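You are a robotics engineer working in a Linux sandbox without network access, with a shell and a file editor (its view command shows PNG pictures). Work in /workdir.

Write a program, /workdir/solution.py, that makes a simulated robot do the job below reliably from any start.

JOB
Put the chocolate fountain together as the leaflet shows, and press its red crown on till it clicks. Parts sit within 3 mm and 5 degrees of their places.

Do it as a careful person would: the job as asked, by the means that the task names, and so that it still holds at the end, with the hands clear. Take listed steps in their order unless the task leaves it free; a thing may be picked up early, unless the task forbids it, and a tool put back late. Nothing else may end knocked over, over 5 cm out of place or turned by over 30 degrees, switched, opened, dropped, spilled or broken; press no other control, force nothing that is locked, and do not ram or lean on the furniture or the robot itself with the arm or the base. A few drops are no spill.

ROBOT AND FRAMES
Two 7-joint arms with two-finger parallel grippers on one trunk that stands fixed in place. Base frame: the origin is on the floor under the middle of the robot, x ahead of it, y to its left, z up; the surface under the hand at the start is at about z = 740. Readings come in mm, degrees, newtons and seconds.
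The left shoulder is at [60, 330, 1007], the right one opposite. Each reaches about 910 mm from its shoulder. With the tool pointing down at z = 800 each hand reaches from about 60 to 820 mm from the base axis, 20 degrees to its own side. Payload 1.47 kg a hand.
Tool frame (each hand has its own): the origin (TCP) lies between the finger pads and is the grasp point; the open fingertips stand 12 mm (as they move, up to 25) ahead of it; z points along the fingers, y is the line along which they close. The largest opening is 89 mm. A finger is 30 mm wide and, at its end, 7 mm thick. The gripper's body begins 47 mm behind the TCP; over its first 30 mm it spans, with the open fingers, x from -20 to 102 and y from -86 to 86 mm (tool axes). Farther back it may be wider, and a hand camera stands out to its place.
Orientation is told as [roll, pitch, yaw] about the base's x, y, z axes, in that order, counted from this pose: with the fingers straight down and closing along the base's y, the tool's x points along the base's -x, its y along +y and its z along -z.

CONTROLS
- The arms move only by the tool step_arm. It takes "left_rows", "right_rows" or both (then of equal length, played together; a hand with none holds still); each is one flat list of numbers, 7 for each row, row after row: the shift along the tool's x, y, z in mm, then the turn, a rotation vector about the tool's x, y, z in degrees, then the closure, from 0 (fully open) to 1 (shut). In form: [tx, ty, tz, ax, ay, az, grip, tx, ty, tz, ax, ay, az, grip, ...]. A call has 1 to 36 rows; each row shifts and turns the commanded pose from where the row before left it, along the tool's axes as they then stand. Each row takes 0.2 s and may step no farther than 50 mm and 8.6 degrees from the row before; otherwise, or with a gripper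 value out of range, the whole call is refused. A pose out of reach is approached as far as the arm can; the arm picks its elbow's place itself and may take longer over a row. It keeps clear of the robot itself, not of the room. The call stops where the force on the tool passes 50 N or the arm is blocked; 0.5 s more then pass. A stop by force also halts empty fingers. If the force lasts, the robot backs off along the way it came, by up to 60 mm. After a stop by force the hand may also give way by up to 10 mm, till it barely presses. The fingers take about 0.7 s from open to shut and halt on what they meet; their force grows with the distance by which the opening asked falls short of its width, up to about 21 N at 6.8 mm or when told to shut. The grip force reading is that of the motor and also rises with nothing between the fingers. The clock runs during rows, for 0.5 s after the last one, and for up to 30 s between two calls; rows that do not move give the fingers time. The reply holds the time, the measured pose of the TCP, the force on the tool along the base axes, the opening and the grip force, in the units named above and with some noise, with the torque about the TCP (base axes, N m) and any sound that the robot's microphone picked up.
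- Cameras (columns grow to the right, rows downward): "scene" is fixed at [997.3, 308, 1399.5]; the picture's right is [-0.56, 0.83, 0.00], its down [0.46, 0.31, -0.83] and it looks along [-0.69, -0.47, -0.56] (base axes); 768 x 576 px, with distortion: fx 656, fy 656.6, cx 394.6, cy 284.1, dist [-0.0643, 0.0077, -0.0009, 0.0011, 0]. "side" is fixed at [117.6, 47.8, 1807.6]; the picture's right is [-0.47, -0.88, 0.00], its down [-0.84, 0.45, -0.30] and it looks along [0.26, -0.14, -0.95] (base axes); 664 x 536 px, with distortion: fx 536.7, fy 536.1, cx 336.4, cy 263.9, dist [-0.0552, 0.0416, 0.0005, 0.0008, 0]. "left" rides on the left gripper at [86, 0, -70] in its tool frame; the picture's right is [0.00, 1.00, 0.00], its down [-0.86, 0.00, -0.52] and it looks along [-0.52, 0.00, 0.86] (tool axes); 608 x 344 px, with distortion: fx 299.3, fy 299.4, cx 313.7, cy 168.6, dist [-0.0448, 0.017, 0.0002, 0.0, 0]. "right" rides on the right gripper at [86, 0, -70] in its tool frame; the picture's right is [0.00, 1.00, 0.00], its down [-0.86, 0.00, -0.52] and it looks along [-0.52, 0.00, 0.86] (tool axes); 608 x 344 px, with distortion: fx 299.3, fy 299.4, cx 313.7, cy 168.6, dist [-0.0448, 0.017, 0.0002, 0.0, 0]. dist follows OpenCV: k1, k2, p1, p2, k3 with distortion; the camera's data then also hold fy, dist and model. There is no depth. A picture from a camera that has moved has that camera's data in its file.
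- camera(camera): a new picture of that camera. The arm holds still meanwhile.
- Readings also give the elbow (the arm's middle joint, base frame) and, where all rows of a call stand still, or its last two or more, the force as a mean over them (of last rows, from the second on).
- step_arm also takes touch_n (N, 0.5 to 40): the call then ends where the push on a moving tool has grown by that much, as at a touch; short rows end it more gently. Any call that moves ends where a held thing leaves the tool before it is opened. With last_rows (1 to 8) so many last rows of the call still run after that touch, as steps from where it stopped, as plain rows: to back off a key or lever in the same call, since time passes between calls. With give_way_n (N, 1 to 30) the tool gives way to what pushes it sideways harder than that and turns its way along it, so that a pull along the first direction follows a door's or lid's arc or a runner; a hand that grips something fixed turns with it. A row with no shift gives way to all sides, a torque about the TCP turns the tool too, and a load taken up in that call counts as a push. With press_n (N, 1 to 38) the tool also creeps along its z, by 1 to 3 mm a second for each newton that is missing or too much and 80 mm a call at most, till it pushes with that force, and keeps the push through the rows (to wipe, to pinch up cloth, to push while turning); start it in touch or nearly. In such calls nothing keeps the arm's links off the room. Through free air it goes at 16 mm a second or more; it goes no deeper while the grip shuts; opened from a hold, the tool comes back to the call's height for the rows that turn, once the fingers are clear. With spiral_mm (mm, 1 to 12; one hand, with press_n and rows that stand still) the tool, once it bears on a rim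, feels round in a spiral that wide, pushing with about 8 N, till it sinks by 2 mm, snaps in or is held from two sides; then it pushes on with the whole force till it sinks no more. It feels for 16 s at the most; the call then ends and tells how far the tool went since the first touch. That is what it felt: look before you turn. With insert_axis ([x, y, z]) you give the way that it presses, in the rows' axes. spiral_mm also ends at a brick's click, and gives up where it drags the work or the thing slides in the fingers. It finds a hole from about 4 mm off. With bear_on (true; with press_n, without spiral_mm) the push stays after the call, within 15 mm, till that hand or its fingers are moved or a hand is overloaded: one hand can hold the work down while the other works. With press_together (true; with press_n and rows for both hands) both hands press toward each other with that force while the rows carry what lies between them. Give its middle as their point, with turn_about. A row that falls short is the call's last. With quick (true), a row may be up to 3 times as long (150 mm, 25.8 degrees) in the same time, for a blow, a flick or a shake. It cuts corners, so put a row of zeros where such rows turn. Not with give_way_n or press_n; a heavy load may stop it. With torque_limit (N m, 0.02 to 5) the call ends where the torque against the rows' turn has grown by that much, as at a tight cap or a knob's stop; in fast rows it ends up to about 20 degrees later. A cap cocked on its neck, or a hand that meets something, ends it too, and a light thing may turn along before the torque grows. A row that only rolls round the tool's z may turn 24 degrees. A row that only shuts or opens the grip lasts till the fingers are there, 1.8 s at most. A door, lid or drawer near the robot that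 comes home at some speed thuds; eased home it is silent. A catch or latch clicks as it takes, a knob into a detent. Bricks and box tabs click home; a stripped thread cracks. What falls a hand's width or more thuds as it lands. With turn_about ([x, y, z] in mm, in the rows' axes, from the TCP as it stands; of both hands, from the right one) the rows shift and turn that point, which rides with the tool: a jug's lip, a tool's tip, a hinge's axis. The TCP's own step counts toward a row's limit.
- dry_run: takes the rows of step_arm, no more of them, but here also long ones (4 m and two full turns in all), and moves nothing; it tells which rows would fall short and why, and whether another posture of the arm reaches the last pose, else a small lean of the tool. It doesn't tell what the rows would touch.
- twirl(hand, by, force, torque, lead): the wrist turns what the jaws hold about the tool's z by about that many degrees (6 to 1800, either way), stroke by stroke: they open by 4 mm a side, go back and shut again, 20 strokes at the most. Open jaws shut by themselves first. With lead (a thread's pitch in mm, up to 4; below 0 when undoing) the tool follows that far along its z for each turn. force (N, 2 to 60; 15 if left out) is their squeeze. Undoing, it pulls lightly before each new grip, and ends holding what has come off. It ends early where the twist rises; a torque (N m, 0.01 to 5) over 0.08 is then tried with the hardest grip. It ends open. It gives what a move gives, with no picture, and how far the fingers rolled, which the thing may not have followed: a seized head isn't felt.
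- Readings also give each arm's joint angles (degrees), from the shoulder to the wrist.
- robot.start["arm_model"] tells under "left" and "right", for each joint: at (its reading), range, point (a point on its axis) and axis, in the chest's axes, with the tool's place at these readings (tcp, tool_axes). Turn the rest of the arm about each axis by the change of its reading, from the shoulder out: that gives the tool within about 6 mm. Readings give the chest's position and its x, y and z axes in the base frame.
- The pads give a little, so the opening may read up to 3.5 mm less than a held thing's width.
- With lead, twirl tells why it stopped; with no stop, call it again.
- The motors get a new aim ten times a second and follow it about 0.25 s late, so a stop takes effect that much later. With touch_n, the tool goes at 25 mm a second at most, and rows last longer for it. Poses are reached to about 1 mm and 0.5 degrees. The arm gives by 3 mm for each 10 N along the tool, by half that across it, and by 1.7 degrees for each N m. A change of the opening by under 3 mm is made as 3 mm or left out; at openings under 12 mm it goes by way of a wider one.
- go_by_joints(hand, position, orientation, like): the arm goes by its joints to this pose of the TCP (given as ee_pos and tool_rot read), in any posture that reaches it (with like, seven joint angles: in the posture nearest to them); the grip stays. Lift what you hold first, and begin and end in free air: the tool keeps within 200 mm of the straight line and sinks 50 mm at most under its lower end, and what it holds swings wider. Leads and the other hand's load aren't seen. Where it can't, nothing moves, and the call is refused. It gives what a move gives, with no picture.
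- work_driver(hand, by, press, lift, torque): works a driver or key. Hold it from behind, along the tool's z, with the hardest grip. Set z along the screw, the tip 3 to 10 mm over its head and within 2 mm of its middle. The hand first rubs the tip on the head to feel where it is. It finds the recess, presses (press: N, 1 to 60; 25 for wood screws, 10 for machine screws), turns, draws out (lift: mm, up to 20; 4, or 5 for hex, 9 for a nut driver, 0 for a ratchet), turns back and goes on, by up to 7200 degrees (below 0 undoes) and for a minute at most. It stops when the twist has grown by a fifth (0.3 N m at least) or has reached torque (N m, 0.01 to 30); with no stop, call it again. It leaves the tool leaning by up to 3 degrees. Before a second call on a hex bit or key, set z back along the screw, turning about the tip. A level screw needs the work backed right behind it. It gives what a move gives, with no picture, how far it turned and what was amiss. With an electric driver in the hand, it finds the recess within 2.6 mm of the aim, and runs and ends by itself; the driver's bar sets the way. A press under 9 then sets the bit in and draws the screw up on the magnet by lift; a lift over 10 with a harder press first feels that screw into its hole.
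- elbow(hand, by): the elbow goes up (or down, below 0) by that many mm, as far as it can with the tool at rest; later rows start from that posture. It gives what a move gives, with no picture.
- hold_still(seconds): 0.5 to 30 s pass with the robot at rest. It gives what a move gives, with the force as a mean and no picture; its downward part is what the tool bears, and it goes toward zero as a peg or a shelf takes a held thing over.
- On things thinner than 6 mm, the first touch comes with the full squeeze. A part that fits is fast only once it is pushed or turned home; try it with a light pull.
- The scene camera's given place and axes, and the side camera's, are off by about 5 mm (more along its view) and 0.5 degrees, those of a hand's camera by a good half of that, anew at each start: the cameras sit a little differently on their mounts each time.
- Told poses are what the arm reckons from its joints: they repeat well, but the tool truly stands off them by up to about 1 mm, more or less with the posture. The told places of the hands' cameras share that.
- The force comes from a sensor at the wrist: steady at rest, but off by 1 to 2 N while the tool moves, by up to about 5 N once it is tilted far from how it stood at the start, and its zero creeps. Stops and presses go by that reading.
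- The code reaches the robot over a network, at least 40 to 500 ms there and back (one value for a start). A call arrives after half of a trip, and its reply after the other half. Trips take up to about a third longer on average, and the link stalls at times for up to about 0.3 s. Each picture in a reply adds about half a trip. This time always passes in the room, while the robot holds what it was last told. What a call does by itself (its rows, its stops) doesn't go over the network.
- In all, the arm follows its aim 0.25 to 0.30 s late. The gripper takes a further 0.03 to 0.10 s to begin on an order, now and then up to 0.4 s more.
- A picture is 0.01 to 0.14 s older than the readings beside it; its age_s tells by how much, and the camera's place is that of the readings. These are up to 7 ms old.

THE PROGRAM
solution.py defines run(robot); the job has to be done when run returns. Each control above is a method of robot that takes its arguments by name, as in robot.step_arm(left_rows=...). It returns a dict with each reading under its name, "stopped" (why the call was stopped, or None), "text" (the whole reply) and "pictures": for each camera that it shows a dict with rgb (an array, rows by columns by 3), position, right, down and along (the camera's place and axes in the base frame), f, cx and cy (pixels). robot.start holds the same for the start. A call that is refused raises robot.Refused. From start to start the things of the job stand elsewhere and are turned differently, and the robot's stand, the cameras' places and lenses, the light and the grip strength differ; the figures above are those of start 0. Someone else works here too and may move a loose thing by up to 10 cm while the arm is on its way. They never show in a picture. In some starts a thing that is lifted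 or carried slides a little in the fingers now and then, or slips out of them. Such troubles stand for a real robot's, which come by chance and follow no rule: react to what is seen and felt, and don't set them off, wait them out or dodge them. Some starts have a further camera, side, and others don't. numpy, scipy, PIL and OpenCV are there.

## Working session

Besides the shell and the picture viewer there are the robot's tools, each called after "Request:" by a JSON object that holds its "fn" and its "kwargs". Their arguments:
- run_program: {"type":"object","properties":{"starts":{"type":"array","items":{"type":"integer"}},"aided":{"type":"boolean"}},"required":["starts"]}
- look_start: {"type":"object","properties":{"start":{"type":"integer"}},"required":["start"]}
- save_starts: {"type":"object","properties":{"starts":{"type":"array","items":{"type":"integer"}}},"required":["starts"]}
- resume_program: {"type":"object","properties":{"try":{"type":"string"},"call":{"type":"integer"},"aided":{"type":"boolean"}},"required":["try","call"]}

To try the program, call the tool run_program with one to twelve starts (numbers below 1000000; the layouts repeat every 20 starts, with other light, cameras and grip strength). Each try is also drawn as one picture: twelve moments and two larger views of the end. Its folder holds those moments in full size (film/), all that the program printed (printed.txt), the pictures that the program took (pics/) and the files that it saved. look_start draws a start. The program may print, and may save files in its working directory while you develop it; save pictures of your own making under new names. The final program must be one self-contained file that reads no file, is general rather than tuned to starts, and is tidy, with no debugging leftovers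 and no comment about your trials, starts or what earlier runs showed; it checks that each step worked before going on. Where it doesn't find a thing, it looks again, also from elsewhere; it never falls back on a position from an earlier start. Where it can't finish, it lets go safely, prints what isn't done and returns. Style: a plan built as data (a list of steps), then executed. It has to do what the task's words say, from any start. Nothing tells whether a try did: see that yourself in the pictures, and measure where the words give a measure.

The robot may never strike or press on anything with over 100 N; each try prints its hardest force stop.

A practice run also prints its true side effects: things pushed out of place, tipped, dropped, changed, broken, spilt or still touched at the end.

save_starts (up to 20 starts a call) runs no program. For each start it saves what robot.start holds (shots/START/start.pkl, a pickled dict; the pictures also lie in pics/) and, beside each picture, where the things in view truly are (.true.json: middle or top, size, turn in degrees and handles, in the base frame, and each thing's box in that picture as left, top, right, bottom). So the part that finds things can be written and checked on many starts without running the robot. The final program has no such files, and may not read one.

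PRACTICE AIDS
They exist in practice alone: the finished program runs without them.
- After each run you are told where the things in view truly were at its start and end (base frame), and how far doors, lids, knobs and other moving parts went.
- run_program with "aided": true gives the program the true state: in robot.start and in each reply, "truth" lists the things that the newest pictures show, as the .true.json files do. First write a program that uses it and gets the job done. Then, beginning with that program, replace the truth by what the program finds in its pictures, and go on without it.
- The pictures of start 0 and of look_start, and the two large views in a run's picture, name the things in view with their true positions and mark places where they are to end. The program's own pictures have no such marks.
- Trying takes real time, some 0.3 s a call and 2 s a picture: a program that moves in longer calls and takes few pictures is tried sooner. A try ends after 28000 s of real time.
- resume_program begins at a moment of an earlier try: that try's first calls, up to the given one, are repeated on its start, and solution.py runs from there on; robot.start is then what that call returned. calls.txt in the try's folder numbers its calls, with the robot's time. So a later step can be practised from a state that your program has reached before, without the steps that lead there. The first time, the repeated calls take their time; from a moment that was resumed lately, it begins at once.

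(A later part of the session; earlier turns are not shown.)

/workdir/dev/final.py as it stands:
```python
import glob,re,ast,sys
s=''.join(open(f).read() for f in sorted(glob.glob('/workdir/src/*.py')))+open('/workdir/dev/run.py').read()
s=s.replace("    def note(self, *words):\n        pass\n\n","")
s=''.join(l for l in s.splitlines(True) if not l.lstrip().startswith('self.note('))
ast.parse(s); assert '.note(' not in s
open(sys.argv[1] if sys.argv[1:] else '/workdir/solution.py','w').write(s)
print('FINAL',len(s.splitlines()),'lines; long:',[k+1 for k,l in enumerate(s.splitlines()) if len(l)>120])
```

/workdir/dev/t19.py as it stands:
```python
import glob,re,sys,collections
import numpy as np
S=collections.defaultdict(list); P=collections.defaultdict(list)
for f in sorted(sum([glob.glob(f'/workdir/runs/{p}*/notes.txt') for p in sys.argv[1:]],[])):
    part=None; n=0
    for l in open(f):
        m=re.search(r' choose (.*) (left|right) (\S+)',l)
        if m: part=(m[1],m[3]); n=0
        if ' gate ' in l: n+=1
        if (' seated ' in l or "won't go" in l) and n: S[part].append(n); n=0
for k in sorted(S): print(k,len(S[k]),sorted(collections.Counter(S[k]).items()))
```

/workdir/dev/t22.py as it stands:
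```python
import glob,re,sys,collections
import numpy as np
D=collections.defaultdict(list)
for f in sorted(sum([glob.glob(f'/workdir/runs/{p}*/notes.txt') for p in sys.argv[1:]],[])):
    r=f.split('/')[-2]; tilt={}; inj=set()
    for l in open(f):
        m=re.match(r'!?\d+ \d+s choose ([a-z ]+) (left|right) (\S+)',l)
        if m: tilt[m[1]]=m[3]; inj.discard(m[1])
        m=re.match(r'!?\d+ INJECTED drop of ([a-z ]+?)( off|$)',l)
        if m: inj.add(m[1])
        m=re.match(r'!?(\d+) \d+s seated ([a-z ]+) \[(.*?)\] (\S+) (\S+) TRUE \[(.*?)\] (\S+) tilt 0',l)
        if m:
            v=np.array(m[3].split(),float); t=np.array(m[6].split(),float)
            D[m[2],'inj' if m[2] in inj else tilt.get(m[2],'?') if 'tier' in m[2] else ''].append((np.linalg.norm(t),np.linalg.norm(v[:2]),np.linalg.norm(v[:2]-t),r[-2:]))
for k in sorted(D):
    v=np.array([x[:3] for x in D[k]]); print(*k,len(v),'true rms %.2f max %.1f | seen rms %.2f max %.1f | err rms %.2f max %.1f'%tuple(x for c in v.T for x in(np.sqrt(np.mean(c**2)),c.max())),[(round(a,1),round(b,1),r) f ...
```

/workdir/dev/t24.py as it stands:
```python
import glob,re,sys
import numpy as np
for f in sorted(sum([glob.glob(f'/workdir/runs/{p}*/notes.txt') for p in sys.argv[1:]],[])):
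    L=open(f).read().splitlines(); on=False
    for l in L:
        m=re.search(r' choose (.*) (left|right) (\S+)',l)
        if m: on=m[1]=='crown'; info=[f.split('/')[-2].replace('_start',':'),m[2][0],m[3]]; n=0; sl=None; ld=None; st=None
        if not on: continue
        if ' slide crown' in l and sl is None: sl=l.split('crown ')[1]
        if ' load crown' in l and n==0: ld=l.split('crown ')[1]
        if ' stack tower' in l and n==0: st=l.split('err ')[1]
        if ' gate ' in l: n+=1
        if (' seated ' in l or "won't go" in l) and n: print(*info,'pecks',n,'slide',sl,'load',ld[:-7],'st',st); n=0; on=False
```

Request:
{"fn": "run_program", "kwargs": {"starts": [5,6,8,10,11,18,19], "aided": true}}

```text
start 5: the program ran to its end; ended at 603 s after 366 calls; force stops 0; side effects: none; picture: runs/051_start5/film.png
truly, at the start (base frame, mm): fountain base middle [458.0, 14.0, 789.0], turned -83.0 degrees; fountain basin middle [399.0, 251.0, 758.0], turned 130.0 degrees; fountain auger middle [654.0, 246.0, 827.0], turned -113.0 degrees; fountain tower middle [612.0, -46.0, 820.0], turned 11.0 degrees; large fountain tier middle [376.0, -160.0, 757.0], turned -104.0 degrees; middle fountain tier middle [365.0, -367.0, 755.0], turned 117.0 degrees; small fountain tier middle [514.0, -137.0, 754.0], turned -109.0 degrees; auger guide middle [651.0, -259.0, 756.0], turned -166.0 degrees; fountain crown middle [507.0, -274.0, 755.0], turned -104.0 degrees; drying peg middle [654.0, 246.0, 752.0], turned -113.0 degrees
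truly, at the end (base frame, mm): fountain base middle [458.0, 14.0, 789.0], turned -83.0 degrees; fountain basin middle [459.0, 14.0, 821.0], turned 130.0 degrees; fountain auger middle [458.0, 15.0, 901.0], turned -137.0 degrees; fountain tower middle [458.0, 14.0, 886.0], turned 26.0 degrees; large fountain tier middle [459.0, 14.0, 865.0], turned -104.0 degrees; middle fountain tier middle [458.0, 14.0, 898.0], turned 155.0 degrees; small fountain tier middle [458.0, 14.0, 932.0], turned -110.0 degrees; auger guide middle [457.0, 14.0, 987.0], turned -166.0 degrees; fountain crown middle [458.0, 14.0, 969.0], turned -80.0 degrees; drying peg middle [655.0, 246.0, 752.0], turned -113.0 degrees
!186 step_arm STOP stopped in row 6 (right hand): the held thing left the tool; the commanded pose is now the measured one
Trying again: the middle tier has left the fingers.
!328 step_arm STOP stopped in row 3 (right hand): the held thing left the tool; the commanded pose is now the measured one
DONE

start 6: the program ran to its end; ended at 654 s after 383 calls; force stops 0; side effects: none; picture: runs/051_start6/film.png
truly, at the start (base frame, mm): fountain base middle [386.0, -51.0, 789.0], turned 87.0 degrees; fountain basin middle [372.0, 148.0, 758.0], turned 82.0 degrees; fountain auger middle [577.0, 163.0, 827.0], turned -117.0 degrees; fountain tower middle [482.0, -249.0, 820.0], turned -60.0 degrees; large fountain tier middle [327.0, -221.0, 757.0], turned -92.0 degrees; middle fountain tier middle [347.0, -461.0, 755.0], turned -14.0 degrees; small fountain tier middle [589.0, 17.0, 754.0], turned 19.0 degrees; auger guide middle [549.0, -365.0, 756.0], turned -13.0 degrees; fountain crown middle [308.0, -348.0, 755.0], turned -111.0 degrees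; fountain leaflet middle [774.0, -263.0, 873.0], turned -95.0 degrees; drying peg middle [577.0, 163.0, 752.0], turned -117.0 degrees
truly, at the end (base frame, mm): fountain base middle [386.0, -51.0, 789.0], turned 87.0 degrees; fountain basin middle [386.0, -52.0, 821.0], turned 81.0 degrees; fountain auger middle [386.0, -52.0, 901.0], turned -131.0 degrees; fountain tower middle [386.0, -52.0, 886.0], turned 0.0 degrees; large fountain tier middle [387.0, -52.0, 865.0], turned -95.0 degrees; middle fountain tier middle [386.0, -51.0, 898.0], turned -29.0 degrees; small fountain tier middle [386.0, -52.0, 932.0], turned 13.0 degrees; auger guide middle [387.0, -52.0, 987.0], turned 3.0 degrees; fountain crown middle [386.0, -52.0, 969.0], turned -51.0 degrees; drying peg middle [576.0, 164.0, 752.0], turned -117.0 degrees
!69 step_arm STOP stopped in row 5 (left hand): the held thing left the tool; the commanded pose is now the measured one
Trying again: the basin has left the fingers.
DONE

start 8: the program ran to its end; ended at 679 s after 329 calls; force stops 0; side effects: none; picture: runs/051_start8/film.png
truly, at the start (base frame, mm): fountain base middle [628.0, 3.0, 789.0], turned -89.0 degrees; fountain basin middle [516.0, 228.0, 758.0], turned -111.0 degrees; fountain auger middle [706.0, 231.0, 827.0], turned -86.0 degrees; fountain tower middle [766.0, 145.0, 820.0], turned 143.0 degrees; large fountain tier middle [561.0, -266.0, 757.0], turned 171.0 degrees; middle fountain tier middle [497.0, -426.0, 755.0], turned -138.0 degrees; small fountain tier middle [709.0, -135.0, 754.0], turned -180.0 degrees; auger guide middle [685.0, -320.0, 756.0], turned 143.0 degrees; fountain crown middle [595.0, -137.0, 755.0], turned -178.0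 degrees; drying peg middle [706.0, 231.0, 752.0], turned -86.0 degrees
truly, at the end (base frame, mm): fountain base middle [628.0, 3.0, 789.0], turned -89.0 degrees; fountain basin middle [628.0, 3.0, 821.0], turned -112.0 degrees; fountain auger middle [628.0, 3.0, 901.0], turned -98.0 degrees; fountain tower middle [628.0, 3.0, 886.0], turned 130.0 degrees; large fountain tier middle [628.0, 3.0, 865.0], turned -141.0 degrees; middle fountain tier middle [628.0, 3.0, 898.0], turned -63.0 degrees; small fountain tier middle [628.0, 2.0, 932.0], turned 165.0 degrees; auger guide middle [628.0, 3.0, 987.0], turned 172.0 degrees; fountain crown middle [628.0, 3.0, 969.0], turned -163.0 degrees; drying peg middle [706.0, 231.0, 752.0], turned -86.0 degrees; fountain leaflet middle [888.0, -199.0, 873.0], turned -94.0 degrees
!291 step_arm STOP stopped in row 5 (right hand): the held thing left the tool; the commanded pose is now the measured one
DONE

start 10: the program ran to its end; ended at 725 s after 396 calls; force stops 0; side effects: none; picture: runs/051_start10/film.png
truly, at the start (base frame, mm): fountain base middle [458.0, -18.0, 789.0], turned -1.0 degrees; fountain basin middle [402.0, 277.0, 758.0], turned -128.0 degrees; fountain auger middle [701.0, 114.0, 827.0], turned -55.0 degrees; fountain tower middle [502.0, 115.0, 820.0], turned 83.0 degrees; large fountain tier middle [404.0, -185.0, 757.0], turned -88.0 degrees; middle fountain tier middle [429.0, -358.0, 755.0], turned -27.0 degrees; small fountain tier middle [609.0, -109.0, 754.0], turned -9.0 degrees; auger guide middle [581.0, -295.0, 756.0], turned 38.0 degrees; fountain crown middle [337.0, -68.0, 755.0], turned 91.0 degrees; fountain leaflet middle [803.0, -221.0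, 873.0], turned -93.0 degrees
truly, at the end (base frame, mm): fountain base middle [458.0, -18.0, 789.0], turned -1.0 degrees; fountain basin middle [459.0, -18.0, 821.0], turned -143.0 degrees; fountain auger middle [458.0, -18.0, 901.0], turned -84.0 degrees; fountain tower middle [458.0, -19.0, 886.0], turned 70.0 degrees; large fountain tier middle [458.0, -20.0, 865.0], turned 42.0 degrees; middle fountain tier middle [458.0, -18.0, 898.0], turned -73.0 degrees; small fountain tier middle [459.0, -19.0, 932.0], turned -10.0 degrees; auger guide middle [458.0, -18.0, 987.0], turned 68.0 degrees; fountain crown middle [458.0, -19.0, 969.0], turned 108.0 degrees; drying peg middle [700.0, 114.0, 752.0], turned -55.0 degrees
!149 MOVED large tier [404.0, -185.0, 757.0] -> [492.0, -212.0, 757.0] tilt 0
Trying again: the large tier isn't where it was.
DONE

start 11: the program ran to its end; ended at 627 s after 336 calls; force stops 0; side effects: none; picture: runs/051_start11/film.png
truly, at the start (base frame, mm): fountain base middle [578.0, -12.0, 789.0], turned 175.0 degrees; fountain basin middle [461.0, 250.0, 758.0], turned -138.0 degrees; fountain auger middle [697.0, 249.0, 827.0], turned -69.0 degrees; fountain tower middle [431.0, 13.0, 820.0], turned 96.0 degrees; large fountain tier middle [455.0, -175.0, 757.0], turned -90.0 degrees; middle fountain tier middle [469.0, -313.0, 755.0], turned 92.0 degrees; small fountain tier middle [616.0, -159.0, 754.0], turned -77.0 degrees; auger guide middle [621.0, -280.0, 756.0], turned -156.0 degrees; fountain crown middle [491.0, -421.0, 755.0], turned -1.0 degrees
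truly, at the end (base frame, mm): fountain base middle [578.0, -12.0, 789.0], turned 175.0 degrees; fountain basin middle [578.0, -12.0, 821.0], turned -123.0 degrees; fountain auger middle [578.0, -12.0, 901.0], turned -89.0 degrees; fountain tower middle [577.0, -12.0, 886.0], turned 22.0 degrees; large fountain tier middle [578.0, -14.0, 865.0], turned -121.0 degrees; middle fountain tier middle [578.0, -12.0, 898.0], turned 32.0 degrees; small fountain tier middle [578.0, -13.0, 932.0], turned -76.0 degrees; auger guide middle [578.0, -13.0, 987.0], turned -141.0 degrees; fountain crown middle [577.0, -12.0, 969.0], turned 119.0 degrees; drying peg middle [697.0, 249.0, 752.0], turned -69.0 degrees; fountain leaflet middle [850.0, -174.0, 873.0], turned -100.0 degrees
DONE

start 18: the program ran to its end; ended at 614 s after 321 calls; force stops 0; side effects: none; picture: runs/051_start18/film.png
truly, at the start (base frame, mm): fountain base middle [393.0, 22.0, 789.0], turned -90.0 degrees; fountain basin middle [353.0, 252.0, 758.0], turned -13.0 degrees; fountain auger middle [583.0, 184.0, 827.0], turned -92.0 degrees; fountain tower middle [578.0, 37.0, 820.0], turned 61.0 degrees; large fountain tier middle [361.0, -157.0, 757.0], turned -94.0 degrees; middle fountain tier middle [391.0, -352.0, 755.0], turned 99.0 degrees; small fountain tier middle [582.0, -79.0, 754.0], turned 176.0 degrees; auger guide middle [517.0, -175.0, 756.0], turned 2.0 degrees; fountain crown middle [574.0, -272.0, 755.0], turned -77.0 degrees; drying peg middle [583.0, 184.0, 752.0], turned -92.0 degrees; fountain leaflet middle [764.0, -221.0, 873.0], turned -96.0 degrees
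truly, at the end (base frame, mm): fountain base middle [393.0, 22.0, 789.0], turned -90.0 degrees; fountain basin middle [393.0, 22.0, 821.0], turned -43.0 degrees; fountain auger middle [393.0, 23.0, 901.0], turned -126.0 degrees; fountain tower middle [393.0, 23.0, 886.0], turned 16.0 degrees; large fountain tier middle [393.0, 22.0, 865.0], turned -79.0 degrees; middle fountain tier middle [393.0, 23.0, 898.0], turned 85.0 degrees; small fountain tier middle [393.0, 23.0, 932.0], turned 176.0 degrees; auger guide middle [394.0, 23.0, 987.0], turned 18.0 degrees; fountain crown middle [393.0, 23.0, 969.0], turned -48.0 degrees; drying peg middle [584.0, 183.0, 752.0], turned -92.0 degrees
DONE

start 19: the program ran to its end; ended at 624 s after 330 calls; force stops 0; side effects: none; picture: runs/051_start19/film.png
truly, at the start (base frame, mm): fountain base middle [435.0, 3.0, 789.0], turned -4.0 degrees; fountain basin middle [415.0, 210.0, 758.0], turned -165.0 degrees; fountain auger middle [659.0, 91.0, 827.0], turned -73.0 degrees; fountain tower middle [594.0, 1.0, 820.0], turned -29.0 degrees; large fountain tier middle [408.0, -164.0, 757.0], turned -91.0 degrees; middle fountain tier middle [464.0, -382.0, 755.0], turned -1.0 degrees; small fountain tier middle [609.0, -144.0, 754.0], turned 84.0 degrees; auger guide middle [551.0, -236.0, 756.0], turned 78.0 degrees; fountain crown middle [641.0, -305.0, 755.0], turned -71.0 degrees; drying peg middle [659.0, 91.0, 752.0], turned -73.0 degrees
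truly, at the end (base frame, mm): fountain base middle [435.0, 3.0, 789.0], turned -4.0 degrees; fountain basin middle [434.0, 2.0, 821.0], turned -169.0 degrees; fountain auger middle [434.0, 3.0, 901.0], turned -79.0 degrees; fountain tower middle [435.0, 2.0, 886.0], turned -19.0 degrees; large fountain tier middle [435.0, 3.0, 865.0], turned -76.0 degrees; middle fountain tier middle [434.0, 3.0, 898.0], turned -46.0 degrees; small fountain tier middle [435.0, 3.0, 932.0], turned 99.0 degrees; auger guide middle [435.0, 3.0, 987.0], turned 92.0 degrees; fountain crown middle [435.0, 2.0, 969.0], turned -42.0 degrees; drying peg middle [659.0, 91.0, 752.0], turned -73.0 degrees
DONE
```

```bash
cd /workdir; python dev/t19.py 051 2>&1 | tail -30; python dev/t22.py 051 2>&1 | cut -c1-100 | tail -30; python dev/t24.py 051; grep -c gate runs/051*/notes.txt; for s in 5 8; do echo == $s; awk '/choose crown/{f=1} f{print} /seated crown/{exit}' runs/051_start$s/notes.txt | cut -c1-140 | grep -v " check \|confirm" | tail -12; done
```

```text
('auger', '0') 4 [(1, 4)]
('auger', '15') 3 [(1, 3)]
('basin', '0') 7 [(1, 6), (2, 1)]
('crown', '0') 4 [(1, 4)]
('crown', '15') 3 [(1, 2), (2, 1)]
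('guide', '0') 6 [(1, 6)]
('guide', '15') 1 [(1, 1)]
('large tier', '45') 7 [(1, 5), (3, 1), (4, 1)]
('middle tier', '30') 7 [(1, 4), (2, 2), (4, 1)]
('small tier', '0') 6 [(1, 4), (4, 1), (8, 1)]
('small tier', '15') 1 [(1, 1)]
('tower', '0') 4 [(1, 3), (2, 1)]
('tower', '15') 2 [(1, 2)]
('tower', '30') 1 [(1, 1)]
auger  7 true rms 0.65 max 1.0 | seen rms 0.57 max 0.9 | err rms 0.62 max 0.8 [((1.0), (0.9), 't6'),
basin  7 true rms 1.00 max 1.4 | seen rms 0.71 max 1.1 | err rms 0.81 max 1.6 [((1.4), (1.0), '19'),
crown  14 true rms 0.85 max 1.4 | seen rms 0.93 max 1.4 | err rms 0.70 max 1.1 [((1.4), (0.7), '19')
guide  7 true rms 0.93 max 1.4 | seen rms 0.86 max 1.4 | err rms 1.13 max 2.0 [((1.4), (0.8), 't6'),
large tier 45 7 true rms 1.25 max 2.0 | seen rms 0.78 max 1.1 | err rms 0.97 max 2.0 [((2.0), (1.1),
middle tier 30 7 true rms 0.65 max 1.0 | seen rms 0.57 max 1.0 | err rms 0.60 max 1.0 [((1.0), (1.0)
small tier 0 6 true rms 0.82 max 1.4 | seen rms 0.79 max 1.2 | err rms 0.65 max 0.9 [((1.4), (1.0), 
small tier 15 1 true rms 1.00 max 1.0 | seen rms 0.06 max 0.1 | err rms 0.96 max 1.0 [((1.0), (0.1),
tower  7 true rms 0.93 max 1.0 | seen rms 0.69 max 1.2 | err rms 0.68 max 0.9 [((1.0), (1.2), '11'),
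051:10 r 0 pecks 1 slide [-0.08 0.73 0.92] load 0.52 0.69 err [-0.20 2.1 0.90] st [-0.10 1.9]
051:11 r 15 pecks 1 slide [0.45 -0.13 0.28] load 0.61 0.50 err [0.48 2.0 0.34] st [0.75 1.5]
051:18 r 0 pecks 1 slide [-0.42 -0.13 0.58] load 0.49 0.39 err [-0.13 -1.00 0.87] st [-0.24 -0.48]
051:19 r 0 pecks 1 slide [-0.41 -0.26 0.50] load 0.56 0.61 err [-1.1 0.73 1.0] st [-0.70 0.98]
051:5 r 0 pecks 1 slide [0.06 -0.42 0.37] load 0.52 0.28 err [1.4 0.55 -0.06] st [0.59 0.18]
051:6 r 15 pecks 2 slide [0.50 -0.43 1.2] load 0.51 0.46 err [0.26 -0.16 0.44] st [-0.66 -0.40]
051:8 r 15 pecks 1 slide [-1.2 -0.79 1.5] load 0.53 0.80 err [-0.72 1.0 1.0] st [0.17 1.4]
runs/051_start10/notes.txt:18
runs/051_start11/notes.txt:10
runs/051_start18/notes.txt:8
runs/051_start19/notes.txt:11
runs/051_start5/notes.txt:11
runs/051_start6/notes.txt:13
runs/051_start8/notes.txt:8
== 5
308 520s find stack 0.65 [0.70 -0.70 0.00]
308 520s stack tower [458.6 14.2 806.0] ([1.7 -0.71 0.71] [2.0 -0.44 1.7]) err [0.59 0.18]
308 520s load crown 0.52 0.28 err [1.4 0.55 -0.06] tilt 0
309 bring crown by [  1.2  -0.4 -11.9] miss [ 0.2 -0.1 -0.4] lean 0.24 
311 bring crown by [ -0.2   0.2 -18.3] miss [0.1 0.3 0.4] lean 0.24 
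311 526s gate [0.15 0.33 3.4] [0.00 0.00 0.00]
312 bring crown by [-0.2 -0.3 -7.4] miss [-0.3  0.4 -0.1] lean 0.24 
313 bring crown by [ 0.3 -0.4 -8.9] miss [0.6 0.4 2.2] lean 0.24 STOP
313 532s lower [0.55 0.43 0.24] [0.40 0.30 0.40]
314 bring crown by [-0.6 -1.   0.5] miss [-0.4 -0.4 -0.3] lean 0.21 
319 538s find stack 0.65 [0.00 0.70 0.00]
319 538s seated crown [0.36 0.75 1.5] 0.78 0.67 TRUE [0.00 0.00] 215.0 tilt 0
== 8
271 570s find stack 0.66 [0.00 0.00 0.00]
271 570s stack tower [628.2 4.4 806.0] ([-0.50 -0.25 0.28] [-0.42 -0.26 0.12]) err [0.17 1.4]
271 570s load crown 0.53 0.80 err [-0.72 1.0 1.0] tilt 0
272 bring crown by [ -1.2  -0.7 -11. ] miss [ 0.1  0.1 -0.3] lean 0.28 
274 bring crown by [ -0.2   0.  -18.5] miss [0.5 0.1 0. ] lean 0.27 
274 580s gate [0.50 0.08 3.0] [0.00 0.00 0.00]
275 bring crown by [-0.5 -0.1 -7. ] miss [ 0.5 -0.1  0.4] lean 0.28 
276 bring crown by [-0.4  0.1 -9.4] miss [-0.1  0.3  2.5] lean 0.37 
276 586s lower [-0.07 0.34 0.52] [0.00 -0.60 1.9]
277 bring crown by [-0.1 -1.2  0.5] miss [-0.   0.6 -0.5] lean 0.12 
282 592s find stack 0.66 [0.70 0.00 0.00]
282 592s seated crown [-0.01 0.70 1.4] 0.92 0.69 TRUE [0.00 0.00] 215.0 tilt 0
```

```bash
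cd /workdir; grep -B4 -A8 '^!328' runs/051_start5/notes.txt | cut -c1-150; grep -B3 -A6 '^!291' runs/051_start8/notes.txt | cut -c1-150; rm -rf src_v6; cp -r src src_v6; python dev/final.py; cp solution.py dev/final_052.py; python -m pyflakes solution.py 2>&1 | head; wc -l solution.py; grep -n "note(\|open(\|pickle\|truth" solution.py | head; sed -n 1,30p solution.py; tail -30 solution.py
```

```text
327 550s press 12 [1.3 -0.37 -0.59] [-0.90 -1.3 12.4] 1
327 550s press 18 [1.3 -0.37 -0.59] [-0.90 -1.3 12.4] 1
327 550s press 26 [1.3 -0.37 -0.59] [-0.90 -1.3 12.4] 1
327 550s press 34 [1.3 -0.37 -0.59] [-0.90 -1.3 12.4] 1
!328 step_arm STOP stopped in row 3 (right hand): the held thing left the tool; the commanded pose is now the measured one
332 553s find stack 0.66 [0.00 0.00 0.00]
332 553s seated crown [0.40 0.55 0.25] 0.70 0.66 TRUE [0.00 0.00] 214.0 tilt 0
332 553s choose guide right 0
335 558s confirm guide [652.1 -258.7 740.0] 0.69 err [1.1 0.29]
335 558s check guide [652.1 -258.7 740.0] 0.60 209.4 err [1.1 0.29]
337 562s confirm guide [652.4 -260.1 740.0] 0.64 err [1.4 -1.1]
337 562s check guide [652.4 -260.1 740.0] 0.56 145.2 err [1.4 -1.1]
339 564s confirm guide [652.0 -260.3 740.0] 0.52 err [0.99 -1.3]
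290 609s press 18 [0.60 0.90 -0.59] [-2.0 -1.0 11.3] 1
290 609s press 26 [0.60 0.90 -0.59] [-2.0 -1.0 11.3] 1
290 609s press 34 [0.60 0.90 -0.59] [-2.0 -1.0 11.3] 1
!291 step_arm STOP stopped in row 5 (right hand): the held thing left the tool; the commanded pose is now the measured one
295 613s find stack 0.66 [0.70 -0.70 0.00]
295 613s seated crown [0.25 1.1 0.18] 0.50 0.70 TRUE [0.00 0.00] 214.0 tilt 0
295 613s choose guide right 15
298 620s confirm guide [683.9 -320.2 740.0] 0.68 err [-1.1 -0.20]
298 620s check guide [683.9 -320.2 740.0] 0.60 214.4 err [-1.1 -0.20]
300 625s confirm guide [684.9 -319.4 740.0] 0.64 err [-0.08 0.56]
FINAL 1726 lines; long: []
python3.13: No module named pyflakes
1726 solution.py
799:    def is_open(self, hand, start, goal, tool_balls, axis):
813:        if self.is_open(hand, start, goal, tool_balls, axis):
834:                if (a, b) not in checked and not self.is_open(hand, nodes[a], nodes[b], tool_balls, axis):
"""Puts the chocolate fountain together and presses its crown on.

Every part is a solid of revolution, found by fitting its outline to the edges in the hand cameras' pictures.
The arms' postures and ways are planned against a model of the table, the wall, the leaflet and the parts.
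Lengths are in mm, forces in N, angles in degrees unless a name says otherwise.
"""
import re
from contextlib import contextmanager, suppress
from dataclasses import dataclass
from itertools import product

import cv2
import numpy as np
from scipy import ndimage
from scipy.sparse.csgraph import dijkstra
from scipy.spatial.distance import cdist
from scipy.spatial.transform import Rotation

# ---------------------------------------------------------------------------------------------------- geometry

HANDS = ("left", "right")
TABLE_Z = 740.0
UP = np.array([0.0, 0.0, 1.0])
TOOL_DOWN = np.diag([-1.0, 1.0, -1.0])


def other_hand(hand):
    return HANDS[1 - HANDS.index(hand)]


            if attempts[step] > ATTEMPTS:
                raise Setback(f"{ATTEMPTS} attempts to {step.action} the {step.part} have failed")
            try:
                self.find_lost(self.hand, step.part)
                actions[step.action](step)
            except Setback as setback:
                print(f"Trying again: {setback}.")
                with suppress(Setback):
                    self.recover(step)

    def withdraw(self, plan):
        """Puts down what the hand may still hold, and takes it away from the fountain."""
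        hand = self.hand
        with suppress(Setback, self.robot.Refused):
            if self.load[hand]:
                self.set_down(self.pending(plan)[0])
            if self.stack:
                self.look_at(hand, self.on_axis(140), 380, self.room.arms[hand].side * -80, 30)


def run(robot):
    assembler = Assembler(robot)
    try:
        assembler.survey()
        assembler.carry_out(PLAN)
    except (Setback, robot.Refused) as reason:
        print(f"Stopping: {reason}.")
    assembler.withdraw(PLAN)
    undone = [f"{step.action} the {step.part}" for step in assembler.pending(PLAN)]
    print(f"Not done: {', '.join(undone)}." if undone else "The fountain is together, and its crown has clicked.")
```

Request:
{"fn": "run_program", "kwargs": {"starts": [124,125,126,127,128,129,130,131,132,133], "aided": false}}

```text
start 124: the program ran to its end; ended at 612 s after 356 calls; force stops 0; side effects: none; picture: runs/052_start124/film.png
truly, at the start (base frame, mm): fountain base middle [479.0, -39.0, 789.0], turned 16.0 degrees; fountain basin middle [416.0, 223.0, 758.0], turned 37.0 degrees; fountain auger middle [609.0, 181.0, 827.0], turned -84.0 degrees; fountain tower middle [651.0, 65.0, 820.0], turned -74.0 degrees; large fountain tier middle [403.0, -264.0, 757.0], turned -82.0 degrees; middle fountain tier middle [352.0, -430.0, 755.0], turned -46.0 degrees; small fountain tier middle [550.0, -215.0, 754.0], turned -172.0 degrees; auger guide middle [532.0, -342.0, 756.0], turned 132.0 degrees; fountain crown middle [616.0, -334.0, 755.0], turned -19.0 degrees; drying peg middle [609.0, 181.0, 752.0], turned -84.0 degrees
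truly, at the end (base frame, mm): fountain base middle [479.0, -39.0, 789.0], turned 16.0 degrees; fountain basin middle [479.0, -39.0, 821.0], turned 22.0 degrees; fountain auger middle [479.0, -39.0, 901.0], turned -95.0 degrees; fountain tower middle [480.0, -39.0, 886.0], turned -74.0 degrees; large fountain tier middle [479.0, -39.0, 865.0], turned -111.0 degrees; middle fountain tier middle [479.0, -40.0, 898.0], turned 61.0 degrees; small fountain tier middle [479.0, -39.0, 932.0], turned -172.0 degrees; auger guide middle [479.0, -40.0, 987.0], turned 147.0 degrees; fountain crown middle [480.0, -39.0, 969.0], turned 10.0 degrees; drying peg middle [609.0, 181.0, 752.0], turned -84.0 degrees; fountain leaflet middle [798.0, -277.0, 873.0], turned -88.0 degrees
Trying again: the auger isn't where it was.
The fountain is together, and its crown has clicked.

start 125: the program ran to its end; ended at 621 s after 362 calls; force stops 0; side effects: none; picture: runs/052_start125/film.png
truly, at the start (base frame, mm): fountain base middle [458.0, 14.0, 789.0], turned -83.0 degrees; fountain basin middle [399.0, 251.0, 758.0], turned 130.0 degrees; fountain auger middle [654.0, 246.0, 827.0], turned -113.0 degrees; fountain tower middle [612.0, -46.0, 820.0], turned 11.0 degrees; large fountain tier middle [376.0, -160.0, 757.0], turned -104.0 degrees; middle fountain tier middle [365.0, -367.0, 755.0], turned 117.0 degrees; small fountain tier middle [514.0, -137.0, 754.0], turned -109.0 degrees; auger guide middle [651.0, -259.0, 756.0], turned -166.0 degrees; fountain crown middle [507.0, -274.0, 755.0], turned -104.0 degrees; drying peg middle [654.0, 246.0, 752.0], turned -113.0 degrees
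truly, at the end (base frame, mm): fountain base middle [458.0, 14.0, 789.0], turned -83.0 degrees; fountain basin middle [458.0, 14.0, 821.0], turned 130.0 degrees; fountain auger middle [458.0, 14.0, 901.0], turned -135.0 degrees; fountain tower middle [458.0, 14.0, 886.0], turned 7.0 degrees; large fountain tier middle [458.0, 14.0, 865.0], turned -163.0 degrees; middle fountain tier middle [459.0, 14.0, 898.0], turned -137.0 degrees; small fountain tier middle [458.0, 14.0, 932.0], turned -128.0 degrees; auger guide middle [458.0, 15.0, 987.0], turned -151.0 degrees; fountain crown middle [458.0, 14.0, 969.0], turned -58.0 degrees; drying peg middle [655.0, 246.0, 752.0], turned -113.0 degrees
Trying again: the basin has left the fingers.
The fountain is together, and its crown has clicked.

start 126: the program ran to its end; ended at 592 s after 347 calls; force stops 0; side effects: none; picture: runs/052_start126/film.png
truly, at the start (base frame, mm): fountain base middle [386.0, -51.0, 789.0], turned 87.0 degrees; fountain basin middle [372.0, 148.0, 758.0], turned 82.0 degrees; fountain auger middle [577.0, 163.0, 827.0], turned -117.0 degrees; fountain tower middle [482.0, -249.0, 820.0], turned -60.0 degrees; large fountain tier middle [327.0, -221.0, 757.0], turned -92.0 degrees; middle fountain tier middle [347.0, -460.0, 755.0], turned -14.0 degrees; small fountain tier middle [589.0, 17.0, 754.0], turned 19.0 degrees; auger guide middle [549.0, -365.0, 756.0], turned -13.0 degrees; fountain crown middle [308.0, -348.0, 755.0], turned -111.0 degrees; drying peg middle [577.0, 163.0, 752.0], turned -117.0 degrees
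truly, at the end (base frame, mm): fountain base middle [386.0, -51.0, 789.0], turned 87.0 degrees; fountain basin middle [386.0, -52.0, 821.0], turned 82.0 degrees; fountain tower middle [386.0, -51.0, 886.0], turned -30.0 degrees; large fountain tier middle [386.0, -51.0, 865.0], turned -92.0 degrees; middle fountain tier middle [386.0, -51.0, 898.0], turned 0.0 degrees; small fountain tier middle [387.0, -51.0, 932.0], turned 19.0 degrees; auger guide middle [386.0, -51.0, 987.0], turned 17.0 degrees; fountain crown middle [386.0, -51.0, 969.0], turned -81.0 degrees; drying peg middle [577.0, 163.0, 752.0], turned -117.0 degrees
The fountain is together, and its crown has clicked.

start 127: the program ran to its end; ended at 669 s after 381 calls; force stops 0; side effects: none; picture: runs/052_start127/film.png
truly, at the start (base frame, mm): fountain base middle [424.0, -12.0, 789.0], turned -94.0 degrees; fountain basin middle [372.0, 227.0, 758.0], turned -70.0 degrees; fountain auger middle [559.0, 220.0, 827.0], turned -74.0 degrees; fountain tower middle [573.0, 105.0, 820.0], turned 92.0 degrees; large fountain tier middle [351.0, -177.0, 757.0], turned -89.0 degrees; middle fountain tier middle [360.0, -371.0, 755.0], turned -34.0 degrees; small fountain tier middle [563.0, -193.0, 754.0], turned -26.0 degrees; auger guide middle [607.0, -412.0, 756.0], turned 82.0 degrees; fountain crown middle [482.0, -329.0, 755.0], turned -9.0 degrees; drying peg middle [559.0, 220.0, 752.0], turned -74.0 degrees
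truly, at the end (base frame, mm): fountain base middle [424.0, -12.0, 789.0], turned -94.0 degrees; fountain basin middle [424.0, -12.0, 821.0], turned -70.0 degrees; fountain auger middle [424.0, -12.0, 901.0], turned -95.0 degrees; fountain tower middle [424.0, -13.0, 886.0], turned 77.0 degrees; large fountain tier middle [423.0, -13.0, 865.0], turned -74.0 degrees; middle fountain tier middle [424.0, -13.0, 898.0], turned -50.0 degrees; small fountain tier middle [424.0, -13.0, 932.0], turned 64.0 degrees; auger guide middle [424.0, -12.0, 987.0], turned 111.0 degrees; fountain crown middle [424.0, -13.0, 969.0], turned 37.0 degrees; drying peg middle [559.0, 220.0, 752.0], turned -74.0 degrees
The fountain is together, and its crown has clicked.

start 128: the program ran to its end; ended at 637 s after 410 calls; force stops 0; side effects: none; picture: runs/052_start128/film.png
truly, at the start (base frame, mm): fountain base middle [628.0, 2.0, 789.0], turned -89.0 degrees; fountain basin middle [516.0, 228.0, 758.0], turned -111.0 degrees; fountain auger middle [706.0, 230.0, 827.0], turned -86.0 degrees; fountain tower middle [766.0, 145.0, 820.0], turned 143.0 degrees; large fountain tier middle [561.0, -267.0, 757.0], turned 171.0 degrees; middle fountain tier middle [497.0, -426.0, 755.0], turned -138.0 degrees; small fountain tier middle [709.0, -135.0, 754.0], turned -180.0 degrees; auger guide middle [685.0, -320.0, 756.0], turned 143.0 degrees; fountain crown middle [595.0, -137.0, 755.0], turned -178.0 degrees; drying peg middle [706.0, 230.0, 752.0], turned -86.0 degrees
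truly, at the end (base frame, mm): fountain base middle [628.0, 2.0, 789.0], turned -89.0 degrees; fountain basin middle [628.0, 3.0, 821.0], turned -111.0 degrees; fountain auger middle [629.0, 2.0, 901.0], turned -101.0 degrees; fountain tower middle [628.0, 2.0, 886.0], turned 129.0 degrees; large fountain tier middle [629.0, 1.0, 865.0], turned -161.0 degrees; middle fountain tier middle [628.0, 2.0, 898.0], turned -31.0 degrees; small fountain tier middle [627.0, 3.0, 932.0], turned 165.0 degrees; auger guide middle [628.0, 2.0, 987.0], turned 170.0 degrees; fountain crown middle [628.0, 2.0, 969.0], turned 167.0 degrees; drying peg middle [706.0, 230.0, 752.0], turned -86.0 degrees; fountain leaflet middle [888.0, -199.0, 873.0], turned -94.0 degrees
Trying again: the auger doesn't sit right.
Trying again: the guide isn't where it was.
The fountain is together, and its crown has clicked.

start 129: the program ran to its end; ended at 516 s after 317 calls; force stops 0; side effects: none; picture: runs/052_start129/film.png
truly, at the start (base frame, mm): fountain base middle [573.0, -11.0, 789.0], turned -177.0 degrees; fountain basin middle [385.0, 220.0, 758.0], turned 95.0 degrees; fountain auger middle [685.0, 192.0, 827.0], turned -107.0 degrees; fountain tower middle [561.0, 123.0, 820.0], turned 75.0 degrees; large fountain tier middle [408.0, -104.0, 757.0], turned -91.0 degrees; middle fountain tier middle [498.0, -321.0, 755.0], turned 5.0 degrees; small fountain tier middle [530.0, -185.0, 754.0], turned -87.0 degrees; auger guide middle [630.0, -203.0, 756.0], turned 95.0 degrees; fountain crown middle [608.0, -297.0, 755.0], turned 6.0 degrees; drying peg middle [685.0, 192.0, 752.0], turned -107.0 degrees
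truly, at the end (base frame, mm): fountain base middle [573.0, -11.0, 789.0], turned -177.0 degrees; fountain basin middle [573.0, -11.0, 821.0], turned 65.0 degrees; fountain auger middle [572.0, -11.0, 901.0], turned -121.0 degrees; fountain tower middle [573.0, -12.0, 886.0], turned 150.0 degrees; large fountain tier middle [573.0, -12.0, 865.0], turned -106.0 degrees; middle fountain tier middle [573.0, -12.0, 898.0], turned 50.0 degrees; small fountain tier middle [573.0, -11.0, 932.0], turned -83.0 degrees; auger guide middle [573.0, -12.0, 987.0], turned 110.0 degrees; fountain crown middle [573.0, -12.0, 969.0], turned 36.0 degrees; drying peg middle [685.0, 192.0, 752.0], turned -107.0 degrees; fountain leaflet middle [827.0, -195.0, 873.0], turned -85.0 degrees
The fountain is together, and its crown has clicked.

start 130: the program ran to its end; ended at 588 s after 325 calls; force stops 0; side effects: none; picture: runs/052_start130/film.png
truly, at the start (base frame, mm): fountain base middle [458.0, -18.0, 789.0], turned -1.0 degrees; fountain basin middle [402.0, 277.0, 758.0], turned -128.0 degrees; fountain auger middle [701.0, 114.0, 827.0], turned -55.0 degrees; fountain tower middle [502.0, 115.0, 820.0], turned 83.0 degrees; large fountain tier middle [404.0, -185.0, 757.0], turned -88.0 degrees; middle fountain tier middle [429.0, -359.0, 755.0], turned -27.0 degrees; small fountain tier middle [608.0, -110.0, 754.0], turned -9.0 degrees; auger guide middle [581.0, -295.0, 756.0], turned 38.0 degrees; fountain crown middle [337.0, -68.0, 755.0], turned 91.0 degrees; drying peg middle [701.0, 114.0, 752.0], turned -55.0 degrees
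truly, at the end (base frame, mm): fountain base middle [458.0, -18.0, 789.0], turned -1.0 degrees; fountain basin middle [458.0, -19.0, 821.0], turned -159.0 degrees; fountain auger middle [458.0, -18.0, 901.0], turned -72.0 degrees; fountain tower middle [458.0, -19.0, 886.0], turned 68.0 degrees; large fountain tier middle [458.0, -19.0, 865.0], turned -88.0 degrees; middle fountain tier middle [457.0, -19.0, 898.0], turned -72.0 degrees; small fountain tier middle [458.0, -18.0, 932.0], turned -9.0 degrees; auger guide middle [458.0, -18.0, 987.0], turned 68.0 degrees; fountain crown middle [458.0, -19.0, 969.0], turned 92.0 degrees; drying peg middle [701.0, 114.0, 752.0], turned -55.0 degrees
The fountain is together, and its crown has clicked.

start 131: the program ran to its end; ended at 744 s after 394 calls; force stops 0; side effects: none; picture: runs/052_start131/film.png
truly, at the start (base frame, mm): fountain base middle [578.0, -12.0, 789.0], turned 175.0 degrees; fountain basin middle [461.0, 250.0, 758.0], turned -138.0 degrees; fountain auger middle [697.0, 249.0, 827.0], turned -69.0 degrees; fountain tower middle [431.0, 13.0, 820.0], turned 96.0 degrees; large fountain tier middle [455.0, -175.0, 757.0], turned -90.0 degrees; middle fountain tier middle [469.0, -313.0, 755.0], turned 92.0 degrees; small fountain tier middle [616.0, -159.0, 754.0], turned -77.0 degrees; auger guide middle [621.0, -280.0, 756.0], turned -156.0 degrees; fountain crown middle [491.0, -421.0, 755.0], turned -1.0 degrees
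truly, at the end (base frame, mm): fountain base middle [578.0, -12.0, 789.0], turned 175.0 degrees; fountain basin middle [578.0, -13.0, 821.0], turned -138.0 degrees; fountain auger middle [578.0, -13.0, 901.0], turned -94.0 degrees; fountain tower middle [578.0, -12.0, 886.0], turned 21.0 degrees; large fountain tier middle [578.0, -12.0, 865.0], turned -105.0 degrees; middle fountain tier middle [578.0, -12.0, 898.0], turned 179.0 degrees; small fountain tier middle [578.0, -12.0, 932.0], turned -77.0 degrees; auger guide middle [578.0, -13.0, 987.0], turned -137.0 degrees; fountain crown middle [578.0, -12.0, 969.0], turned 119.0 degrees; drying peg middle [697.0, 249.0, 752.0], turned -69.0 degrees; fountain leaflet middle [850.0, -174.0, 873.0], turned -100.0 degrees
Trying again: the small tier has left the fingers.
The fountain is together, and its crown has clicked.

start 132: the program ran to its end; ended at 555 s after 345 calls; force stops 0; side effects: none; picture: runs/052_start132/film.png
truly, at the start (base frame, mm): fountain base middle [450.0, 32.0, 789.0], turned -86.0 degrees; fountain basin middle [380.0, 283.0, 758.0], turned -97.0 degrees; fountain auger middle [531.0, 255.0, 827.0], turned -96.0 degrees; fountain tower middle [600.0, 104.0, 820.0], turned 65.0 degrees; large fountain tier middle [454.0, -241.0, 757.0], turned -95.0 degrees; middle fountain tier middle [339.0, -409.0, 755.0], turned 60.0 degrees; small fountain tier middle [300.0, 18.0, 754.0], turned 70.0 degrees; auger guide middle [595.0, -381.0, 756.0], turned -171.0 degrees; fountain crown middle [576.0, -172.0, 755.0], turned -89.0 degrees; drying peg middle [531.0, 255.0, 752.0], turned -96.0 degrees; fountain leaflet middle [800.0, -132.0, 873.0], turned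 -90.0 degrees
truly, at the end (base frame, mm): fountain base middle [450.0, 32.0, 789.0], turned -86.0 degrees; fountain basin middle [450.0, 31.0, 821.0], turned -112.0 degrees; fountain auger middle [450.0, 31.0, 901.0], turned -119.0 degrees; fountain tower middle [451.0, 32.0, 886.0], turned 79.0 degrees; large fountain tier middle [451.0, 33.0, 865.0], turned -110.0 degrees; middle fountain tier middle [450.0, 33.0, 898.0], turned -14.0 degrees; small fountain tier middle [451.0, 32.0, 932.0], turned 70.0 degrees; auger guide middle [451.0, 32.0, 987.0], turned -111.0 degrees; fountain crown middle [451.0, 32.0, 969.0], turned -46.0 degrees; drying peg middle [531.0, 255.0, 752.0], turned -96.0 degrees
The fountain is together, and its crown has clicked.

start 133: the program ran to its end; ended at 619 s after 356 calls; force stops 0; side effects: none; picture: runs/052_start133/film.png
truly, at the start (base frame, mm): fountain base middle [364.0, 15.0, 789.0], turned -179.0 degrees; fountain basin middle [361.0, 215.0, 758.0], turned 8.0 degrees; fountain auger middle [606.0, 153.0, 827.0], turned -75.0 degrees; fountain tower middle [543.0, 62.0, 820.0], turned -107.0 degrees; large fountain tier middle [342.0, -201.0, 757.0], turned -94.0 degrees; middle fountain tier middle [373.0, -361.0, 755.0], turned 162.0 degrees; small fountain tier middle [509.0, -39.0, 754.0], turned -167.0 degrees; auger guide middle [509.0, -393.0, 756.0], turned 32.0 degrees; fountain crown middle [492.0, -162.0, 755.0], turned -134.0 degrees; fountain leaflet middle [722.0, -222.0, 873.0], turned -90.0 degrees; drying peg middle [606.0, 153.0, 752.0], turned -75.0 degrees
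truly, at the end (base frame, mm): fountain base middle [364.0, 15.0, 789.0], turned -179.0 degrees; fountain basin middle [364.0, 14.0, 821.0], turned -37.0 degrees; fountain auger middle [364.0, 15.0, 901.0], turned -58.0 degrees; fountain tower middle [364.0, 14.0, 886.0], turned -107.0 degrees; large fountain tier middle [363.0, 14.0, 865.0], turned -89.0 degrees; middle fountain tier middle [363.0, 15.0, 898.0], turned 87.0 degrees; small fountain tier middle [363.0, 15.0, 932.0], turned -137.0 degrees; auger guide middle [364.0, 14.0, 987.0], turned 76.0 degrees; fountain crown middle [364.0, 14.0, 969.0], turned -150.0 degrees; fountain leaflet middle [722.0, -222.0, 873.0], turned -90.0 degrees; drying peg middle [606.0, 154.0, 752.0], turned -75.0 degrees
The fountain is together, and its crown has clicked.
```

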